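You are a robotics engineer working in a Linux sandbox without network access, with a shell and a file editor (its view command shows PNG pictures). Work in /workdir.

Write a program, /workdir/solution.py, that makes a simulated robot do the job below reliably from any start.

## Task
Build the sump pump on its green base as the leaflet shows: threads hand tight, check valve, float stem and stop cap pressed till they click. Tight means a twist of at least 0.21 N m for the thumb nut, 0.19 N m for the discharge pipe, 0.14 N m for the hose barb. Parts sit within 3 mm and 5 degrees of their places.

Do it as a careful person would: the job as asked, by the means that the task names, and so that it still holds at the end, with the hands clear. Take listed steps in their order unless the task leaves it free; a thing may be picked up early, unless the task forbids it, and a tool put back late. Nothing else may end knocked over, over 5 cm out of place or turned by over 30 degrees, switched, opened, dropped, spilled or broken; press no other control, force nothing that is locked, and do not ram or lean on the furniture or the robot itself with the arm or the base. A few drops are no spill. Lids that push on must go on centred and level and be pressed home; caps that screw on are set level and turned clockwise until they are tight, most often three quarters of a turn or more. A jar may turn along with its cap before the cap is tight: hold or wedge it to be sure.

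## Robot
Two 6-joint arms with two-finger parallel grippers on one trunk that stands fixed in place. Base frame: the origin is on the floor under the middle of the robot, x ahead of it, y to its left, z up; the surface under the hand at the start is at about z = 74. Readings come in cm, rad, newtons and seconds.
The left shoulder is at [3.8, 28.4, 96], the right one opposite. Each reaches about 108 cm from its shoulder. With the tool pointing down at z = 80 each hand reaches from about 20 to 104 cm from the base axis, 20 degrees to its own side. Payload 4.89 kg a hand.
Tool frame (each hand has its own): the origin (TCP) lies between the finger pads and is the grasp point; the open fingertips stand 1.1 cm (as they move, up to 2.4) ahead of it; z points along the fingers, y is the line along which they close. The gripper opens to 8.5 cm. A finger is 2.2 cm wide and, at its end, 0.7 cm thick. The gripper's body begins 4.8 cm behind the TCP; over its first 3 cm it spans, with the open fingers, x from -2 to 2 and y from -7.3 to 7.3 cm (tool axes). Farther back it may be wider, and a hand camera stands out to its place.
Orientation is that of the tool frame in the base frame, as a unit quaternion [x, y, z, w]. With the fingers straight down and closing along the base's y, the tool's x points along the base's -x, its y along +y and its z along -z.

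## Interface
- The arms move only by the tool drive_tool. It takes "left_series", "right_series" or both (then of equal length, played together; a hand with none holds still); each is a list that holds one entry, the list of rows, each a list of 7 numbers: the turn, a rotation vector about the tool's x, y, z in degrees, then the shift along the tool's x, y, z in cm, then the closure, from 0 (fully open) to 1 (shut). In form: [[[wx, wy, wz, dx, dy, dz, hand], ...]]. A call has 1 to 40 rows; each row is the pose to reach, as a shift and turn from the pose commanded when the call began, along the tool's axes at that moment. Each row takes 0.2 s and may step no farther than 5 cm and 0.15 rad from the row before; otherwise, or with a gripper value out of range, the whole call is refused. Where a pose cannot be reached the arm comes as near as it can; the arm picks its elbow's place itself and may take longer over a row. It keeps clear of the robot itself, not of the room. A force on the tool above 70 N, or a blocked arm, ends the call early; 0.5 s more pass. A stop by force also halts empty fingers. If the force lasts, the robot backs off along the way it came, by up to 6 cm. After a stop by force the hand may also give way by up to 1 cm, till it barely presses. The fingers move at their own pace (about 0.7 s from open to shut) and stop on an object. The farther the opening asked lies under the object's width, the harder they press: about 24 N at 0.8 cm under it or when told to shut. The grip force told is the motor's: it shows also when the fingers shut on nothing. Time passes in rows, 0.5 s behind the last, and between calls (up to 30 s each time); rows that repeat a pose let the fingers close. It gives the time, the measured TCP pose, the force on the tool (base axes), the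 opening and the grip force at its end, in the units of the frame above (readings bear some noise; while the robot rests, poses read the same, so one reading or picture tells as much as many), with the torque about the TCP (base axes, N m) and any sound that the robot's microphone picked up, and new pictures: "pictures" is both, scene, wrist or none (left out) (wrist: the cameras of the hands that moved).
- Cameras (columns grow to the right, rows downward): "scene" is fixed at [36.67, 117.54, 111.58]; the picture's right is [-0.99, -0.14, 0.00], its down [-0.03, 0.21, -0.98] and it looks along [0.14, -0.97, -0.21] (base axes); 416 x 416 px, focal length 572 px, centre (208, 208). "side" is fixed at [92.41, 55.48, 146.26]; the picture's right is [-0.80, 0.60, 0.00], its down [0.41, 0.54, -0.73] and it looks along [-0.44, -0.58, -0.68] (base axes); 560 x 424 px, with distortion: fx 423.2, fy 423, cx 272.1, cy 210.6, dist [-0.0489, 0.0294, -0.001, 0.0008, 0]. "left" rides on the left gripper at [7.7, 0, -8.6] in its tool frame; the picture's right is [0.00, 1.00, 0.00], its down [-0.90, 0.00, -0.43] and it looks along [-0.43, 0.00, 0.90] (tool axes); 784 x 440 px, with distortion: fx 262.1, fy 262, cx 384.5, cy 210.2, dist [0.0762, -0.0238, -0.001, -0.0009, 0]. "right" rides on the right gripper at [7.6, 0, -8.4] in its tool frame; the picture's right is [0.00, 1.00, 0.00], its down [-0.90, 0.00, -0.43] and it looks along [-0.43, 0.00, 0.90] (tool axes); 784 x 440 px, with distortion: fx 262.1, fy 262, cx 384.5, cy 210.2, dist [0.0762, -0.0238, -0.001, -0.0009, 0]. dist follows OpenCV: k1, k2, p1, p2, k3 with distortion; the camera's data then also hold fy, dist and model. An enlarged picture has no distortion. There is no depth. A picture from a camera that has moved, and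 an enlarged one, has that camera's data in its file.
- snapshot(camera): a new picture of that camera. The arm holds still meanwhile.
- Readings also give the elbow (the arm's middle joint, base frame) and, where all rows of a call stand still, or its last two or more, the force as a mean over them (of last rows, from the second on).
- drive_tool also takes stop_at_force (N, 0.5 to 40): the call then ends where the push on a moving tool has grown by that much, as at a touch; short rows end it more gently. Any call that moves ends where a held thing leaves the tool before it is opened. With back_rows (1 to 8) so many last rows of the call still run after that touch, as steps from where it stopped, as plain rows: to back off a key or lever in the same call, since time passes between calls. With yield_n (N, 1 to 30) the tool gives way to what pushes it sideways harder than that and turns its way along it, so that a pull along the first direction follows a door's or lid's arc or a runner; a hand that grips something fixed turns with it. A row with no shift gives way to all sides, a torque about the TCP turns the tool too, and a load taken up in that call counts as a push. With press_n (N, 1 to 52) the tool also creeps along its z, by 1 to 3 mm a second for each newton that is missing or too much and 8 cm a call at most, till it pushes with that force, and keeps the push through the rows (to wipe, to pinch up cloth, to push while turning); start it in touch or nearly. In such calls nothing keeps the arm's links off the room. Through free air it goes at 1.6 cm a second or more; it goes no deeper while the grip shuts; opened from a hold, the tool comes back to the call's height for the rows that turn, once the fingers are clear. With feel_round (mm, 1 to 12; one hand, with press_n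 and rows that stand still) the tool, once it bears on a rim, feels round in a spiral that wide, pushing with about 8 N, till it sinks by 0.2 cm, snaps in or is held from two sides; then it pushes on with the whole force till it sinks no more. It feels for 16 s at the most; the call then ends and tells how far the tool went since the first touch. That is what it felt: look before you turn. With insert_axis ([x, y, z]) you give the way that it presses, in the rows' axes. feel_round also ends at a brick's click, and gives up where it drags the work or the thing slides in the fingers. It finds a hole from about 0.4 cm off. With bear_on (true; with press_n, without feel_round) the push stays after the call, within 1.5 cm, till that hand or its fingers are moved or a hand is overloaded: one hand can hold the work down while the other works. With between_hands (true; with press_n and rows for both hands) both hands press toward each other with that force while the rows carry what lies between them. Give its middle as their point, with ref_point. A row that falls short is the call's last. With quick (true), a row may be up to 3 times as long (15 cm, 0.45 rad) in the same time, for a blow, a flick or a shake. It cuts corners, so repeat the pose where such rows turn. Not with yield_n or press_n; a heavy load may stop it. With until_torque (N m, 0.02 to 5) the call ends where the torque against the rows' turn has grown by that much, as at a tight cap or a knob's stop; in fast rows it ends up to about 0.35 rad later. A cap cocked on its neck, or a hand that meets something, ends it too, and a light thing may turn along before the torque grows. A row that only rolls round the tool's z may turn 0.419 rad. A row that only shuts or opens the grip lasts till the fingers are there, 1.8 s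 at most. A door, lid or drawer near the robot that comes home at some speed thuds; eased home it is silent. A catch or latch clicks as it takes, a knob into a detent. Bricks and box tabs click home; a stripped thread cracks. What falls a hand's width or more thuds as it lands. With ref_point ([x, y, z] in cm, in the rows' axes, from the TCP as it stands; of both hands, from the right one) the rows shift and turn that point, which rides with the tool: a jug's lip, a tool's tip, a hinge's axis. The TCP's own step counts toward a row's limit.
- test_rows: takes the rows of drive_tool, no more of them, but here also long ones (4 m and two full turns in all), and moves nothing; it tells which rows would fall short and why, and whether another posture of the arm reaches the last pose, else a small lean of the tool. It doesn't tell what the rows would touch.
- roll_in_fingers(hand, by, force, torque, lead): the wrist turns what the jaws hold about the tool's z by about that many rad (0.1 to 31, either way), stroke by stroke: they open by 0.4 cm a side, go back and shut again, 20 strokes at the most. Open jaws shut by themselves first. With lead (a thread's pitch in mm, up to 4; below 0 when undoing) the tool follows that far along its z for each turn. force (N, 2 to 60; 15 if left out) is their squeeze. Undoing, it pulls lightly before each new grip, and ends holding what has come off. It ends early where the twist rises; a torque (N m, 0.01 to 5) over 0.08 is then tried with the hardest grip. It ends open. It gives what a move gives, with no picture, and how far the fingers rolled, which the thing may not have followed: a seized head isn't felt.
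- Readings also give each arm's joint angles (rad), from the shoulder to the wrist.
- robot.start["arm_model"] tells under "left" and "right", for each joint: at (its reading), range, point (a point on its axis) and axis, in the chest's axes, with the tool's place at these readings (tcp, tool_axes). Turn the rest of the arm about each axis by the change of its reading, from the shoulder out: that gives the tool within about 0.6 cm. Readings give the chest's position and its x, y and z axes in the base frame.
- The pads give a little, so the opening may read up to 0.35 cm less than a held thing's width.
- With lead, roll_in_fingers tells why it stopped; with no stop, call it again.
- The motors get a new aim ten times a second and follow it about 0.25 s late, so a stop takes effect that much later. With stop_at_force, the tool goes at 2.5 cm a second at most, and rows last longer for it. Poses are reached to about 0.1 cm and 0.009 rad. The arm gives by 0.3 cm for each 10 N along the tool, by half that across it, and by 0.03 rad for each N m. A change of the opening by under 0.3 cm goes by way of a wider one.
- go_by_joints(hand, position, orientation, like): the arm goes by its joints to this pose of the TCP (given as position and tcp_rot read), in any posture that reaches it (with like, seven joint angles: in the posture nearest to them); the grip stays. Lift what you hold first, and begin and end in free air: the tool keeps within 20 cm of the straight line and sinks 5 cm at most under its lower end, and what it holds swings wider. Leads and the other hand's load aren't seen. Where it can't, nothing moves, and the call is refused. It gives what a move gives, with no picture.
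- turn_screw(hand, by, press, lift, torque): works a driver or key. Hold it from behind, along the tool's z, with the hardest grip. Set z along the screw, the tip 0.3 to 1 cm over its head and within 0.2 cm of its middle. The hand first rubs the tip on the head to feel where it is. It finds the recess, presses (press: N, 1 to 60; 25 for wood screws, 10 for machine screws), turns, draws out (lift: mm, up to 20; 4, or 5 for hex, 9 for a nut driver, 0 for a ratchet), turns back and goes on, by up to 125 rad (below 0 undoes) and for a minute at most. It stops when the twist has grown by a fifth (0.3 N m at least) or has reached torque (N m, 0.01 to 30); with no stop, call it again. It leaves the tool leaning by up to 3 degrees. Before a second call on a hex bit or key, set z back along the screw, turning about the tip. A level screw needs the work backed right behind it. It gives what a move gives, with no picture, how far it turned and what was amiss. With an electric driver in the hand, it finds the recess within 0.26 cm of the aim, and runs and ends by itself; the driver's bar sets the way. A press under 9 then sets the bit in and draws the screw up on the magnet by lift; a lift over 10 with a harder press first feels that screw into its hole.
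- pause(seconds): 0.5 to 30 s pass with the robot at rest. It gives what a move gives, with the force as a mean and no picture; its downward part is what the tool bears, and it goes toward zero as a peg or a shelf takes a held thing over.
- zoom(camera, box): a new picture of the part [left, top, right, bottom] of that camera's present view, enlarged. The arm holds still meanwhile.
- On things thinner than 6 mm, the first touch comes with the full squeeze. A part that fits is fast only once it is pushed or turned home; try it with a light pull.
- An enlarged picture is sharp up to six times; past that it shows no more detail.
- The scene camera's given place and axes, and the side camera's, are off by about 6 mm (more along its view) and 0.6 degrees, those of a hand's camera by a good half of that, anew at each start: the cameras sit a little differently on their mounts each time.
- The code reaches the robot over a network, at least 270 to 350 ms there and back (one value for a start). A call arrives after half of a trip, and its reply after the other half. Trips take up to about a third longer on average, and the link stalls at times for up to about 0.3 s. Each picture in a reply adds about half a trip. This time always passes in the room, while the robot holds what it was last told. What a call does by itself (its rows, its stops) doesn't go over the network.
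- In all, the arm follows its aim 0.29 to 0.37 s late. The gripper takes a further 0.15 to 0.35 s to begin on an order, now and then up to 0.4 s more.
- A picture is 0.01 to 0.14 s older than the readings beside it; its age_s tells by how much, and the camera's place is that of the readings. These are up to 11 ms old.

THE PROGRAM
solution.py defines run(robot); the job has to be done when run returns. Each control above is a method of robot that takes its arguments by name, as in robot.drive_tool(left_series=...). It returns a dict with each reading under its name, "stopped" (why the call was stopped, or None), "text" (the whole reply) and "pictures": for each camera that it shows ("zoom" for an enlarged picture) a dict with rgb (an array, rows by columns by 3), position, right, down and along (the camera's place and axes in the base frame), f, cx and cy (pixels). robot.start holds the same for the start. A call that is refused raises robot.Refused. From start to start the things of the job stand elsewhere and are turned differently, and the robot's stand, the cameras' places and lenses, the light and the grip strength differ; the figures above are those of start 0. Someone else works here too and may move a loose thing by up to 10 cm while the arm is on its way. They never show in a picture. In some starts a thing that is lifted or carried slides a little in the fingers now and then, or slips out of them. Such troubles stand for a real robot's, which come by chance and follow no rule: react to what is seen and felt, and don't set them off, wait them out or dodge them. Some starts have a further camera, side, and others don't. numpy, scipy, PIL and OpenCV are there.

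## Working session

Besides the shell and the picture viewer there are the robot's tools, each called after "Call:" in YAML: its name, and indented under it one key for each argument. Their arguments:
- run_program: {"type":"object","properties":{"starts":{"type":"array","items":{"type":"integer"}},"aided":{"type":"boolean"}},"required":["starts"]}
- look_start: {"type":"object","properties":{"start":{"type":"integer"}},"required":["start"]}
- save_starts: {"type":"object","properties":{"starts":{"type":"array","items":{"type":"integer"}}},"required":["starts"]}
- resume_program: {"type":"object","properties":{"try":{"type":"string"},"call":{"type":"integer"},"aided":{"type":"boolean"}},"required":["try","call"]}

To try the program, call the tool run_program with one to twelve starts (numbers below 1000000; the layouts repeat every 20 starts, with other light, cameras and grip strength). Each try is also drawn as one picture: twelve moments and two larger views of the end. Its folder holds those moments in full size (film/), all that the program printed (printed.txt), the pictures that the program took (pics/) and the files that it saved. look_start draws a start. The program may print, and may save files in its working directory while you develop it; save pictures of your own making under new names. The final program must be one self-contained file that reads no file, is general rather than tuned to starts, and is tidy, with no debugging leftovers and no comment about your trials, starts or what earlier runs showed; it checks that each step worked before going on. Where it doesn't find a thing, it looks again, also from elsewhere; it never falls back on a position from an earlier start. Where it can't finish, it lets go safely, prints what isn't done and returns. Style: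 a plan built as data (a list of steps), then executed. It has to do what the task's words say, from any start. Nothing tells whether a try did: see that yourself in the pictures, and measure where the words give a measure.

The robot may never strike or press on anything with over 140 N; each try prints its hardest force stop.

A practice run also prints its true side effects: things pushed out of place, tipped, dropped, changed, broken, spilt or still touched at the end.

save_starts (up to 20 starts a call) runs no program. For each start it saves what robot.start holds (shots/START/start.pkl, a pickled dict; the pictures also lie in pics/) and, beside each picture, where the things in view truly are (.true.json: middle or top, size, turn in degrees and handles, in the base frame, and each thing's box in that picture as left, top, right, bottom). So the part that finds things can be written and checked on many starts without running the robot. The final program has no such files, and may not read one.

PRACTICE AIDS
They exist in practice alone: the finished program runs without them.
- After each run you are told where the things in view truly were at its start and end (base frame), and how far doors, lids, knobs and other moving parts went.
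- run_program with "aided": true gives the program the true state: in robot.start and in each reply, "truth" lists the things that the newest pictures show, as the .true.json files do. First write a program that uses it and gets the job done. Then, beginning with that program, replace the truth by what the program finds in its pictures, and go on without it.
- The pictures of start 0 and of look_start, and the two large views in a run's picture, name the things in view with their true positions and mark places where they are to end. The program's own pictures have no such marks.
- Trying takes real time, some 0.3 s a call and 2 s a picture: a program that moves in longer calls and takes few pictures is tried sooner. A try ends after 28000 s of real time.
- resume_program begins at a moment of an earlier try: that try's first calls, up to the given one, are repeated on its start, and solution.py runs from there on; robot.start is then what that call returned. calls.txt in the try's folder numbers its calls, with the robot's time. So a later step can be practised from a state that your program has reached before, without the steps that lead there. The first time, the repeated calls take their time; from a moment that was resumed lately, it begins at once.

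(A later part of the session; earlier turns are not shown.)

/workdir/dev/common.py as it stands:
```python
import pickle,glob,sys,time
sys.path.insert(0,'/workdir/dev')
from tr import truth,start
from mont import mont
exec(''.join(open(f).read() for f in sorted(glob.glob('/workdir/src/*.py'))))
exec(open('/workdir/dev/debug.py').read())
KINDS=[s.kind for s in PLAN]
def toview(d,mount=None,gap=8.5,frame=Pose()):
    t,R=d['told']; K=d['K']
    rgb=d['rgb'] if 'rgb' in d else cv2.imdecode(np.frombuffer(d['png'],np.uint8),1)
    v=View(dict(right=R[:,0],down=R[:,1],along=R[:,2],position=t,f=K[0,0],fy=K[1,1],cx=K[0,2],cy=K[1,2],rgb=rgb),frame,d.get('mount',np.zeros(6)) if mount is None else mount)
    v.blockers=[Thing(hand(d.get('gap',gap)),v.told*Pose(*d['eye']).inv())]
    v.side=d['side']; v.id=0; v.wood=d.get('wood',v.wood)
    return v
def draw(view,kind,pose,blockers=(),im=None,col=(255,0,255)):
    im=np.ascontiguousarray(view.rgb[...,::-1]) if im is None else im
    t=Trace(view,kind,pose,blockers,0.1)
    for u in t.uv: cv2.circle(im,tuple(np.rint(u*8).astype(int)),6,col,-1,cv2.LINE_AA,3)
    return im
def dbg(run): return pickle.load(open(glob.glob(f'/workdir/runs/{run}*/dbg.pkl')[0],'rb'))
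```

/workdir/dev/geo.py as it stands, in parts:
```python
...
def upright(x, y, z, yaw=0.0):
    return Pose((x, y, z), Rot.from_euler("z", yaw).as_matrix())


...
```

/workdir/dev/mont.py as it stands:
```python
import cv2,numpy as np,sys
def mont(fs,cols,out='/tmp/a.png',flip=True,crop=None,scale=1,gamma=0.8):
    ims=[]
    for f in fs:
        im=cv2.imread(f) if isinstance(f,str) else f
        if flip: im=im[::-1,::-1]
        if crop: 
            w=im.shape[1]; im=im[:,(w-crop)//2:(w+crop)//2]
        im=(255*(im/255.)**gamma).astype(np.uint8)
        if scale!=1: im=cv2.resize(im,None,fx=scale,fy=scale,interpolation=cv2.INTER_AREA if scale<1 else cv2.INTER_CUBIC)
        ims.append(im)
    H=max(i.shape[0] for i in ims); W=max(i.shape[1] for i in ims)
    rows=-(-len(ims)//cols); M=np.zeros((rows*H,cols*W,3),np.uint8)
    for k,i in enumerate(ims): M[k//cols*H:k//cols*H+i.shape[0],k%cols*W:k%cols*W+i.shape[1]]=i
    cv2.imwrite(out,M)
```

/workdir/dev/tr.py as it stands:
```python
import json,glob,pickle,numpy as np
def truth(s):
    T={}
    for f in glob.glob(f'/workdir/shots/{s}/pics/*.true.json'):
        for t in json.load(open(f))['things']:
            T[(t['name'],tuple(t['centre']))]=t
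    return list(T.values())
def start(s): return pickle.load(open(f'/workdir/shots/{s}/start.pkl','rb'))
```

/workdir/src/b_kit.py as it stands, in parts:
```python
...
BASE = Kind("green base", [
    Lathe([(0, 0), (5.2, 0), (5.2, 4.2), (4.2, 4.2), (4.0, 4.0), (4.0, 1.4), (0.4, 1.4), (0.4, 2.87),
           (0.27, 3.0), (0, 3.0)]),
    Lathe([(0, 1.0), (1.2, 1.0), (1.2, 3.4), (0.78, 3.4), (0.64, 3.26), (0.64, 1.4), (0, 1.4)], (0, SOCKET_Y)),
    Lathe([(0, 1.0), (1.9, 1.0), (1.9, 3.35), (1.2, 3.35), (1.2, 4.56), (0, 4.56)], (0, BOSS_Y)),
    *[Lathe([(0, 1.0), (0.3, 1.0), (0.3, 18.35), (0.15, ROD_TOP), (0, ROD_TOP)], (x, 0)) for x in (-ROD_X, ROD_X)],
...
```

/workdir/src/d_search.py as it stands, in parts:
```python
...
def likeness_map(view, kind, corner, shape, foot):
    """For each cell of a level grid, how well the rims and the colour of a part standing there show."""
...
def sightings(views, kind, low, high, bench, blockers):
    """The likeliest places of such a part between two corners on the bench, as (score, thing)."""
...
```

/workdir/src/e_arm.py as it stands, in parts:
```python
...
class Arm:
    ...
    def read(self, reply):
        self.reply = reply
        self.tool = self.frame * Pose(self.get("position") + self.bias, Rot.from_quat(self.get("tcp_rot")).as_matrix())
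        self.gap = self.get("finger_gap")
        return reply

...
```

View /workdir/runs/015_start0/film.png

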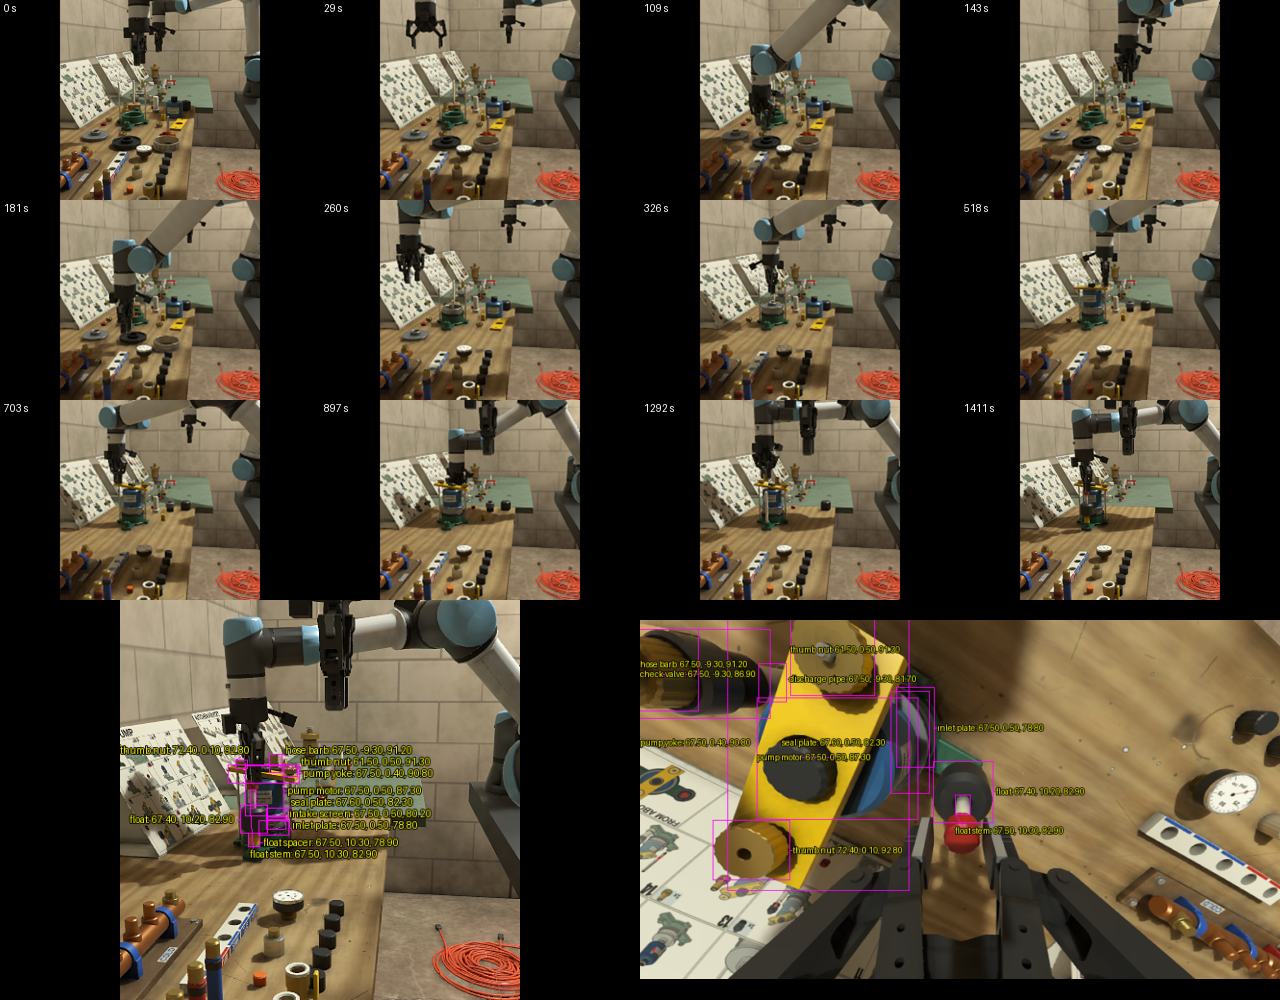

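```bash
cd /workdir; cat > /tmp/v.py <<'E'
exec(open('/workdir/dev/common.py').read())
D=dbg('015_start21'); v=toview(D['views'][0])
for sc,t in sightings([v], BASE, np.array([28.0,-25.0]), (88,35), 74, []): print(sc,t.pose.t)
m=likeness_map(v,BASE,np.array([28.0,-25.0]),(600,600),74); i=np.unravel_index(m.argmax(),m.shape); print(m.max(),28+i[0]*.1,-25+i[1]*.1)
im=draw(v,BASE,upright((62.1,-3.19,74)))
mont([im,toview(D['views'][1]).rgb[...,::-1]],2,flip=False)
E
python3 /tmp/v.py; grep -E '^\[[1-4]\]' runs/015_start21/printed.txt | cut -c1-150
```

```text
0.3812621872708642 [62.1  -3.19 74.  ]
0.8180329659674905 62.6 -4.199999999999999
[1] t=2.9 drive r 10  p=[45.11, -52.02, 109.95] F=[-0.3, 0.4, 0.6] M=[-0.04, -0.03, 0.01] gap=8.52/0.1   (2.2s)
[2] t=6.9 drive l 15  p=[58.0, 5.05, 109.87] F=[-0.2, -0.6, 0.2] M=[0.0, 0.0, 0.0] gap=8.51/0.1   (2.2s)
[3] zoom v0 (1.9s)
[4] t=10.4 drive l 5  p=[62.21, -2.94, 99.02] F=[0.1, 0.1, -0.1] M=[0.01, -0.02, 0.03] gap=8.51/0.0   (2.3s)
```

View /tmp/a.png

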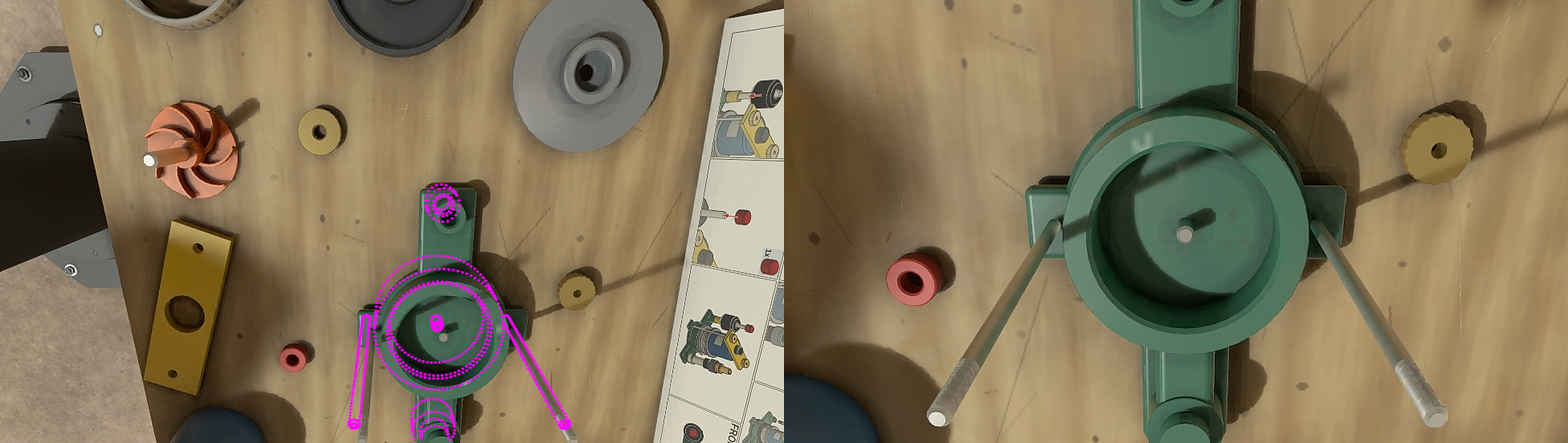

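```bash
cd /workdir; ls -la . src dev runs 2>/dev/null | head -100; wc -l src/*.py dev/*.py; nproc; free -g
```

```text
.:
total 92
drwxr-xr-x  8 agent agent  4096 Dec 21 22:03 .
drwxr-xr-x 22 root  root   4096 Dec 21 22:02 ..
drwxr-xr-x  2 agent agent  4096 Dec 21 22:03 dev
drwxr-xr-x  2 agent agent  4096 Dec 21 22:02 pics
drwxr-xr-x 23 agent agent  4096 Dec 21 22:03 runs
drwxr-xr-x 22 agent agent  4096 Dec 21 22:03 shots
-rw-r--r--  1 agent agent 58529 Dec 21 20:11 solution.py
drwxr-xr-x  2 agent agent  4096 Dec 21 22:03 src
drwxr-xr-x  3 agent agent  4096 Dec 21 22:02 start0

dev:
total 100
drwxr-xr-x 2 agent agent 4096 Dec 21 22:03 .
drwxr-xr-x 8 agent agent 4096 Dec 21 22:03 ..
-rw-r--r-- 1 agent agent 2982 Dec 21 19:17 ba.py
-rw-r--r-- 1 agent agent 1322 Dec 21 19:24 bases.pkl
-rw-r--r-- 1 agent agent  791 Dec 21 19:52 build.py
-rw-r--r-- 1 agent agent 1110 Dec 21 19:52 common.py
-rw-r--r-- 1 agent agent 4662 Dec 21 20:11 debug.py
-rw-r--r-- 1 agent agent 5055 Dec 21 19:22 geo.py
-rw-r--r-- 1 agent agent  176 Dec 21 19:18 he0.npy
-rw-r--r-- 1 agent agent 2021 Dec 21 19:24 lay.py
-rw-r--r-- 1 agent agent 1978 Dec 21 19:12 lib0.py
-rw-r--r-- 1 agent agent  898 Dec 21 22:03 log.py
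-rw-r--r-- 1 agent agent  745 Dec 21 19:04 mont.py
-rw-r--r-- 1 agent agent 3073 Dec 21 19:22 rz.py
-rw-r--r-- 1 agent agent  763 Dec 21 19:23 rz2.py
-rw-r--r-- 1 agent agent 2125 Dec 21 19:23 rz3.py
-rw-r--r-- 1 agent agent  822 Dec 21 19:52 show.py
-rw-r--r-- 1 agent agent  531 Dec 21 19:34 t_cal.py
-rw-r--r-- 1 agent agent  785 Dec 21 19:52 t_choose.py
-rw-r--r-- 1 agent agent 1239 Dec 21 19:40 t_col.py
-rw-r--r-- 1 agent agent 1781 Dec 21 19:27 t_fit.py
-rw-r--r-- 1 agent agent 1028 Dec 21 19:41 t_search.py
-rw-r--r-- 1 agent agent  323 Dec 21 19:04 tr.py

runs:
total 92
drwxr-xr-x 23 agent agent 4096 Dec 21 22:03 .
drwxr-xr-x  8 agent agent 4096 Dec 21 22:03 ..
drwxr-xr-x  3 agent agent 4096 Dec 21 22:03 002_start1
drwxr-xr-x  2 agent agent 4096 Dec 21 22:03 003_start0
drwxr-xr-x  2 agent agent 4096 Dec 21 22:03 004_start0
drwxr-xr-x  2 agent agent 4096 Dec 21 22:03 005_start0
drwxr-xr-x  2 agent agent 4096 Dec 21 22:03 006_start0
drwxr-xr-x  2 agent agent 4096 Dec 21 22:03 007_start0
drwxr-xr-x  2 agent agent 4096 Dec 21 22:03 008_start0
drwxr-xr-x  2 agent agent 4096 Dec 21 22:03 009_start0
drwxr-xr-x  2 agent agent 4096 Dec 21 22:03 010_start0
drwxr-xr-x  2 agent agent 4096 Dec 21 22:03 011_start18
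drwxr-xr-x  2 agent agent 4096 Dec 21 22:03 011_start3
drwxr-xr-x  2 agent agent 4096 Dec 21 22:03 012_start13
drwxr-xr-x  2 agent agent 4096 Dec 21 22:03 012_start16
drwxr-xr-x  2 agent agent 4096 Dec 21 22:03 012_start19
drwxr-xr-x  2 agent agent 4096 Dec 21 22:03 012_start2
drwxr-xr-x  2 agent agent 4096 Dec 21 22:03 012_start7
drwxr-xr-x  2 agent agent 4096 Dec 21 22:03 012_start9
drwxr-xr-x  2 agent agent 4096 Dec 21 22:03 013_start0
drwxr-xr-x  2 agent agent 4096 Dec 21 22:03 014_start0
drwxr-xr-x  2 agent agent 4096 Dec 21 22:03 015_start0
drwxr-xr-x  2 agent agent 4096 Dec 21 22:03 015_start21

src:
total 76
drwxr-xr-x 2 agent agent  4096 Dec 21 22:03 .
drwxr-xr-x 8 agent agent  4096 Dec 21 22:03 ..
-rw-r--r-- 1 agent agent  6789 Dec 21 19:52 a_shapes.py
-rw-r--r-- 1 agent agent  6733 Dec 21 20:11 b_kit.py
-rw-r--r-- 1 agent agent  9021 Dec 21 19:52 c_vision.py
-rw-r--r-- 1 agent agent  4981 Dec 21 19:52 d_search.py
-rw-r--r-- 1 agent agent  9340 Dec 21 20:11 e_arm.py
-rw-r--r-- 1 agent agent 16981 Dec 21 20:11 f_job.py
  165 src/a_shapes.py
  123 src/b_kit.py
  174 src/c_vision.py
   97 src/d_search.py
  192 src/e_arm.py
  316 src/f_job.py
   54 dev/ba.py
   14 dev/build.py
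   20 dev/common.py
   65 dev/debug.py
  121 dev/geo.py
   29 dev/lay.py
   36 dev/lib0.py
   13 dev/log.py
   15 dev/mont.py
   59 dev/rz.py
   14 dev/rz2.py
   36 dev/rz3.py
   14 dev/show.py
    8 dev/t_cal.py
   17 dev/t_choose.py
   25 dev/t_col.py
   24 dev/t_fit.py
   18 dev/t_search.py
    8 dev/tr.py
 1657 total
2
               total        used        free      shared  buff/cache   available
Mem:               3           0           3           0           0           3
Swap:              0           0           0
```

```bash
cd /workdir; cat src/a_shapes.py src/b_kit.py
```

```text
"""Builds the sump pump on its green base, in the order of the leaflet.

Every part is found by matching a model of its edges to the pictures of the hand cameras. It is
gripped from above, measured again between the fingers, brought over its place and then set down,
pressed till it clicks or screwed tight, as PLAN says. Lengths are in cm, angles in rad.
"""
from dataclasses import dataclass

import cv2
import numpy as np
from scipy.ndimage import maximum_filter
from scipy.optimize import least_squares
from scipy.spatial.distance import cdist
from scipy.spatial.transform import Rotation as Rot

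UP = np.array([0.0, 0.0, 1.0])


# ---------------------------------------------------------------------------------------------
# Poses and solids
# ---------------------------------------------------------------------------------------------

def unit(v):
    return v / np.maximum(np.linalg.norm(v, axis=-1, keepdims=True), 1e-9)


def wrap(angle):
    return (angle + np.pi) % (2 * np.pi) - np.pi


def line(a, b, step):
    """Evenly spaced points between a and b, and the direction at each."""
    a, b = np.array(a, float), np.array(b, float)
    n = max(2, int(np.linalg.norm(b - a) / step))
    return a + ((np.arange(n) + 0.5) / n)[:, None] * (b - a), np.tile(unit(b - a), (n, 1))


def circle(x, y, z, radius, step):
    """Evenly spaced points on a level circle, and the direction at each."""
    a = np.linspace(0, 2 * np.pi, max(16, int(2 * np.pi * radius / step)), endpoint=False)
    return (np.c_[x + radius * np.cos(a), y + radius * np.sin(a), z + 0 * a],
            np.c_[-np.sin(a), np.cos(a), 0 * a])


class Pose:
    """A rigid placement: the turn R, then the shift t."""

    def __init__(self, t=(0, 0, 0), R=None):
        self.t = np.array(t, float)
        self.R = np.eye(3) if R is None else R

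    def __call__(self, points):
        return np.asarray(points, float) @ self.R.T + self.t

    def __mul__(self, other):
        return Pose(self(other.t), self.R @ other.R)

    def inv(self):
        return Pose(-self.t @ self.R, self.R.T)

    def nudged(self, change):
        """Shifted by three numbers and turned by three more, in its own axes."""
        return self * Pose(change[:3], Rot.from_rotvec(change[3:6]).as_matrix())

    def shifted(self, shift):
        return Pose(self.t + shift, self.R)

    def turned(self, turn, pivot):
        """Turned by a rotation vector about a point."""
        return Pose(pivot, Rot.from_rotvec(turn).as_matrix()) * self.shifted(-np.asarray(pivot))

    def angle_to(self, other):
        return np.arccos(np.clip((np.trace(self.R.T @ other.R) - 1) / 2, -1, 1))

    @property
    def yaw(self):
        return np.arctan2(-self.R[0, 1], self.R[1, 1])

    @property
    def tilt(self):
        return np.arccos(np.clip(self.R[2, 2], -1, 1))


def upright(place, yaw=0.0):
    return Pose(place, Rot.from_euler("z", yaw).as_matrix())


class Lathe:
    """A body of revolution round a vertical axis, given by its outline of (radius, height)."""

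    def __init__(self, outline, at=(0.0, 0.0)):
        self.outline = np.array(outline, float)
        self.at = np.array([*at, 0.0])

    def hit(self, eye, rays):
        """For each ray the least t at which eye + t * ray meets the body."""
        o = eye - self.at
        a0, b0, c0 = (rays[:, :2] ** 2).sum(1), rays[:, :2] @ o[:2], o[:2] @ o[:2]
        first = np.full(len(rays), np.inf)
        with np.errstate(all="ignore"):
            for (r0, z0), (r1, z1) in zip(self.outline, np.roll(self.outline, -1, 0)):
                if z0 == z1:
                    t = (z0 - o[2]) / rays[:, 2]
                    r = np.sqrt(a0 * t * t + 2 * b0 * t + c0)
                    first = np.where((t > 0) & ((r - r0) * (r - r1) <= 0), np.minimum(first, t), first)
                elif r0 or r1:
                    slope = (r1 - r0) / (z1 - z0)
                    p, q = r0 + slope * (o[2] - z0), slope * rays[:, 2]
                    a, b, c = a0 - q * q, b0 - p * q, c0 - p * p
                    for sign in (-1, 1):
                        t = (sign * np.sqrt(b * b - a * c) - b) / a
                        z = o[2] + t * rays[:, 2]
                        first = np.where((t > 0) & ((z - z0) * (z - z1) <= 0), np.minimum(first, t), first)
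        return first

    def edges(self, eye, step):
        """Its rims and its silhouette as seen from eye."""
        found = [circle(*self.at[:2], z, r, step) for r, z in self.outline if r]
        o = eye - self.at
        for (r0, z0), (r1, z1) in zip(self.outline, self.outline[1:]):
            if z1 - z0 > 0.25 and r0:
                cosine = (r0 + (r1 - r0) / (z1 - z0) * (o[2] - z0)) / max(np.hypot(*o[:2]), 1e-6)
                for side in (-1, 1) if abs(cosine) < 1 else ():
                    a = np.arctan2(o[1], o[0]) + side * np.arccos(cosine)
                    out = np.array([np.cos(a), np.sin(a), 0])
                    found.append(line(self.at + r0 * out + z0 * UP, self.at + r1 * out + z1 * UP, step))
        return found

    def hoops(self):
        """Level circles (x, y, z, radius) that lie close together all over the body."""
        return [(*self.at[:2], z, r) for a, b in zip(self.outline, self.outline[1:])
                for r, z in np.linspace(a, b, int(abs(b[0] - a[0]) / 0.7) + 2)[1:]]


class Slab:
    """A box from corner low to corner high; holes (x, y, radius) show on its top."""

    def __init__(self, low, high, holes=()):
        self.low, self.high = np.minimum(low, high).astype(float), np.maximum(low, high).astype(float)
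        self.holes = holes

    def hit(self, eye, rays):
        with np.errstate(all="ignore"):
            a, b = (self.low - eye) / rays, (self.high - eye) / rays
        enter, leave = np.minimum(a, b).max(1), np.maximum(a, b).min(1)
        return np.where((enter <= leave) & (enter > 0), enter, np.inf)

    def edges(self, eye, step):
        (x0, y0, z0), (x1, y1, z1) = self.low, self.high
        corners = [(x0, y0), (x1, y0), (x1, y1), (x0, y1), (x0, y0)]
        found = [line((*a, z), (*b, z), step) for a, b in zip(corners, corners[1:]) for z in (z0, z1)]
        return found + [circle(x, y, z1, r, step) for x, y, r in self.holes]

    def hoops(self):
        """Points (x, y, z, 0) that lie close together all over its face of greatest z."""
        xs, ys = (np.linspace(a, b, int((b - a) / 0.7) + 2) for a, b in zip(self.low[:2], self.high[:2]))
        return [(x, y, self.high[2], 0) for x in xs for y in ys]


def clearance(points, hoops):
    """The least distance of the points from the hoops, with all that lies under these counted as solid."""
    across = cdist(points[:, :2], hoops[:, :2]) - hoops[:, 3]
    return np.sqrt((across ** 2 + np.maximum(points[:, 2:] - hoops[:, 2], 0) ** 2).min())


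# ---------------------------------------------------------------------------------------------
# The kit and the plan
# ---------------------------------------------------------------------------------------------

@dataclass(eq=False)
class Kind:
    """A kind of part. Heights count from its foot."""
    name: str
    bodies: list
    rings: list = ()    # (radius, height) of the rims that show best from above
    patch: tuple = ()   # (radius, height) of a circle on which its colour shows
    colour: str = ""
    width: float = 0    # between the fingers
    tips: float = 0     # height of the fingertips when it is gripped
    aside: float = 0    # how far from its axis it is gripped
    rests_at: float = 0  # height of its foot over the bench

    def __post_init__(self):
        self.hoops = np.array([hoop for body in self.bodies for hoop in body.hoops()])
        self.height = self.hoops[:, 2].max()
        self.radius = (np.hypot(*self.hoops[:, :2].T) + self.hoops[:, 3]).max()


@dataclass(eq=False)
class Thing:
    kind: Kind
    pose: Pose

    @property
    def hoops(self):
        return np.c_[self.pose(self.kind.hoops[:, :3]), self.kind.hoops[:, 3]]

    @property
    def middle(self):
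        return self.pose(UP * self.kind.height / 2)


@dataclass(eq=False)
class Step:
    """One part to be fitted. Places are those of its foot, in the frame of the base."""
    kind: Kind
    at: tuple
    entry: float            # height of its foot when it first meets the work
    how: str = "set"        # set, click or screw
    onto: Kind = None       # the part that takes it, if that is not the base with its stack
    early: float = 0        # how far above its place the fingers have to let it go
    catch: float = 0        # how far above its place its thread or its catch begins
    torque: float = 0       # N m that count as tight


def turned(*outline):
    return [Lathe(outline)]


ROD_X, ROD_TOP, SOCKET_Y, BOSS_Y = 6.0, 18.5, 9.8, -9.8
BASE = Kind("green base", [
    Lathe([(0, 0), (5.2, 0), (5.2, 4.2), (4.2, 4.2), (4.0, 4.0), (4.0, 1.4), (0.4, 1.4), (0.4, 2.87),
           (0.27, 3.0), (0, 3.0)]),
    Lathe([(0, 1.0), (1.2, 1.0), (1.2, 3.4), (0.78, 3.4), (0.64, 3.26), (0.64, 1.4), (0, 1.4)], (0, SOCKET_Y)),
    Lathe([(0, 1.0), (1.9, 1.0), (1.9, 3.35), (1.2, 3.35), (1.2, 4.56), (0, 4.56)], (0, BOSS_Y)),
    *[Lathe([(0, 1.0), (0.3, 1.0), (0.3, 18.35), (0.15, ROD_TOP), (0, ROD_TOP)], (x, 0)) for x in (-ROD_X, ROD_X)],
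], [(5.2, 4.2), (4.1, 4.1)], (4.7, 4.2), "green")
BUSH = Kind("thrust bush", turned((0.45, 0), (1.6, 0), (1.6, 0.8), (0.56, 0.8), (0.45, 0.69)),
            [(1.6, 0.8), (0.5, 0.8)], (1.1, 0.8), "brass", 3.2, 0.2)
IMPELLER = Kind("impeller", turned((0, 0), (3.4, 0), (3.4, 0.35), (1.0, 0.35), (1.0, 2.4), (0.5, 2.4),
                                   (0.5, 8.33), (0.32, 8.5), (0, 8.5)),
                [(3.4, 0.35)], (2.3, 0.7), "orange", 1.0, 4.6)
INLET = Kind("inlet plate", turned((1.7, 0), (3.95, 0), (3.95, 0.6), (5.2, 0.6), (5.2, 1.8), (4.82, 1.8),
                                   (4.64, 1.62), (4.64, 1.2), (2.2, 1.2), (2.2, 2.5), (1.7, 2.5)),
             [(5.2, 1.8), (1.7, 2.5)], (3.6, 1.2), "black", 4.4, 1.45)
SCREEN = Kind("intake screen", turned((4.2, 0), (4.6, 0), (4.6, 2.78), (4.2, 2.78)),
              [(4.6, 2.8), (4.2, 2.8)], (4.4, 2.8), "pale", 0.4, 1.75, aside=4.4)
PLATE = Kind("seal plate", turned((0.55, 0), (4.15, 0), (4.15, 0.65), (5.2, 0.65), (5.2, 1.3), (2.0, 1.3),
                                  (2.0, 2.56), (1.84, 2.7), (1.4, 2.7), (1.24, 2.56), (1.24, 1.5), (0.55, 1.5)),
             [(5.2, 1.3), (1.3, 2.65)], (3.8, 1.3), "grey", 4.0, 1.55)
SEAL = Kind("shaft seal", turned((0.54, 0), (1.2, 0), (1.2, 1.1), (0.65, 1.1), (0.54, 1.0)),
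            [(1.2, 1.1), (0.57, 1.1)], (0.9, 1.1), "red", 2.4, 0.5)
MOTOR = Kind("pump motor", turned((0, 0), (4.2, 0), (4.2, 7.0), (3.7, 7.5), (1.6, 7.5), (1.6, 9.8), (1.4, 10),
                                  (0, 10)),
             [(4.2, 7.0), (1.55, 9.9)], (3.2, 7.5), "blue", 3.2, 7.8)
YOKE = Kind("pump yoke", [Slab((-7.5, -2.4, 0), (7.5, 2.4, 1), [(-ROD_X, 0, 0.42), (0, 0, 1.69), (ROD_X, 0, 0.42)])],
            [(1.69, 1.0)], (2.1, 1.0), "yellow", 4.8, 0.2)
NUT = Kind("thumb nut", turned((0.32, 0), (0.8, 0), (0.8, 0.3), (1.47, 0.3), (1.47, 1.5), (0.32, 1.5)),
           [(1.47, 1.5), (0.32, 1.5)], (0.95, 1.5), "brass", 3.0, 0.35)
PIPE = Kind("discharge pipe", turned((0, 0), (1.87, 0), (1.87, 1.65), (1.74, 1.8), (1.34, 1.8), (1.34, 8.3),
                                     (1.14, 8.5), (0, 8.5)),
            [(1.3, 8.35)], (0.7, 8.5), "white", 2.7, 6.0)
VALVE = Kind("check valve", turned((0, 0), (1.9, 0), (1.9, 2.46), (2.3, 2.46), (2.3, 4.5), (2.0, 4.8), (1.2, 4.8),
                                   (1.2, 6), (0, 6)),
             [(2.3, 4.5), (1.2, 6.0)], (0.7, 6.0), "grey", 4.6, 2.5)
BARB = Kind("hose barb", turned((0, 0), (1.79, 0), (1.79, 1.62), (1.65, 1.78), (1.12, 1.78), (1.12, 4.2),
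                                (0.98, 5), (0.78, 5), (0.78, 2), (0, 2)),
            [(0.8, 5.0), (1.79, 1.65)], (0.95, 4.5), "brass", 3.6, 0.3)
STEM = Kind("float stem", turned((0, 0), (0.6, 0), (0.6, 14.85), (0.45, 15), (0, 15)),
            [(0.57, 14.9)], (0.25, 14.7), "white", 1.2, 10.5, rests_at=0.8)
SPACER = Kind("float spacer", turned((0.66, 0), (1.1, 0), (1.1, 3.0), (0.76, 3.0), (0.66, 2.9)),
              [(1.1, 3.0), (0.7, 3.0)], (0.92, 3.0), "yellow", 2.2, 1.9)
FLOAT = Kind("float", turned((0.68, 0), (2.1, 0), (2.7, 0.6), (2.7, 4.4), (2.1, 5), (0.9, 5), (0.68, 4.8)),
             [(2.7, 4.4), (0.72, 4.85)], (1.5, 5.0), "black", 5.4, 3.4)
CAP = Kind("stop cap", turned((0, 0), (1.19, 0), (1.19, 1.5), (1.03, 1.62), (0, 1.62)),
           [(1.17, 1.52)], (0.45, 1.6), "red", 2.4, 0.3)

PLAN = [
    Step(BUSH, (0, 0, 1.4), 3.0),
    Step(IMPELLER, (0, 0, 2.2), 4.2),
    Step(INLET, (0, 0, 3.6), 4.2),
    Step(SCREEN, (0, 0, 4.8), 5.4),
    Step(PLATE, (0, 0, 7.0), 10.7),
    Step(SEAL, (0, 0, 8.5), 10.7, early=0.8),
    Step(MOTOR, (0, 0, 8.3), 10.7),
    Step(YOKE, (0, 0, 15.8), ROD_TOP),
    Step(NUT, (-ROD_X, 0, 16.8), ROD_TOP, "screw", catch=0.6, torque=0.21),
    Step(NUT, (ROD_X, 0, 16.8), ROD_TOP, "screw", catch=0.6, torque=0.21),
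    Step(PIPE, (0, BOSS_Y, 3.35), 4.56, "screw", catch=0.8, torque=0.19),
    Step(VALVE, (0, BOSS_Y, 10.4), 11.85, "click", onto=PIPE, catch=0.5),
    Step(BARB, (0, BOSS_Y, 15.2), 16.4, "screw", onto=VALVE, catch=0.8, torque=0.14),
    Step(STEM, (0, SOCKET_Y, 1.4), 3.4, "click", catch=0.5),
    Step(SPACER, (0, SOCKET_Y, 3.4), 16.4, onto=STEM, early=4.5),
    Step(FLOAT, (0, SOCKET_Y, 6.4), 16.4, onto=STEM, early=0.3),
    Step(CAP, (0, SOCKET_Y, 15.2), 16.4, "click", onto=STEM, catch=0.5),
]
```

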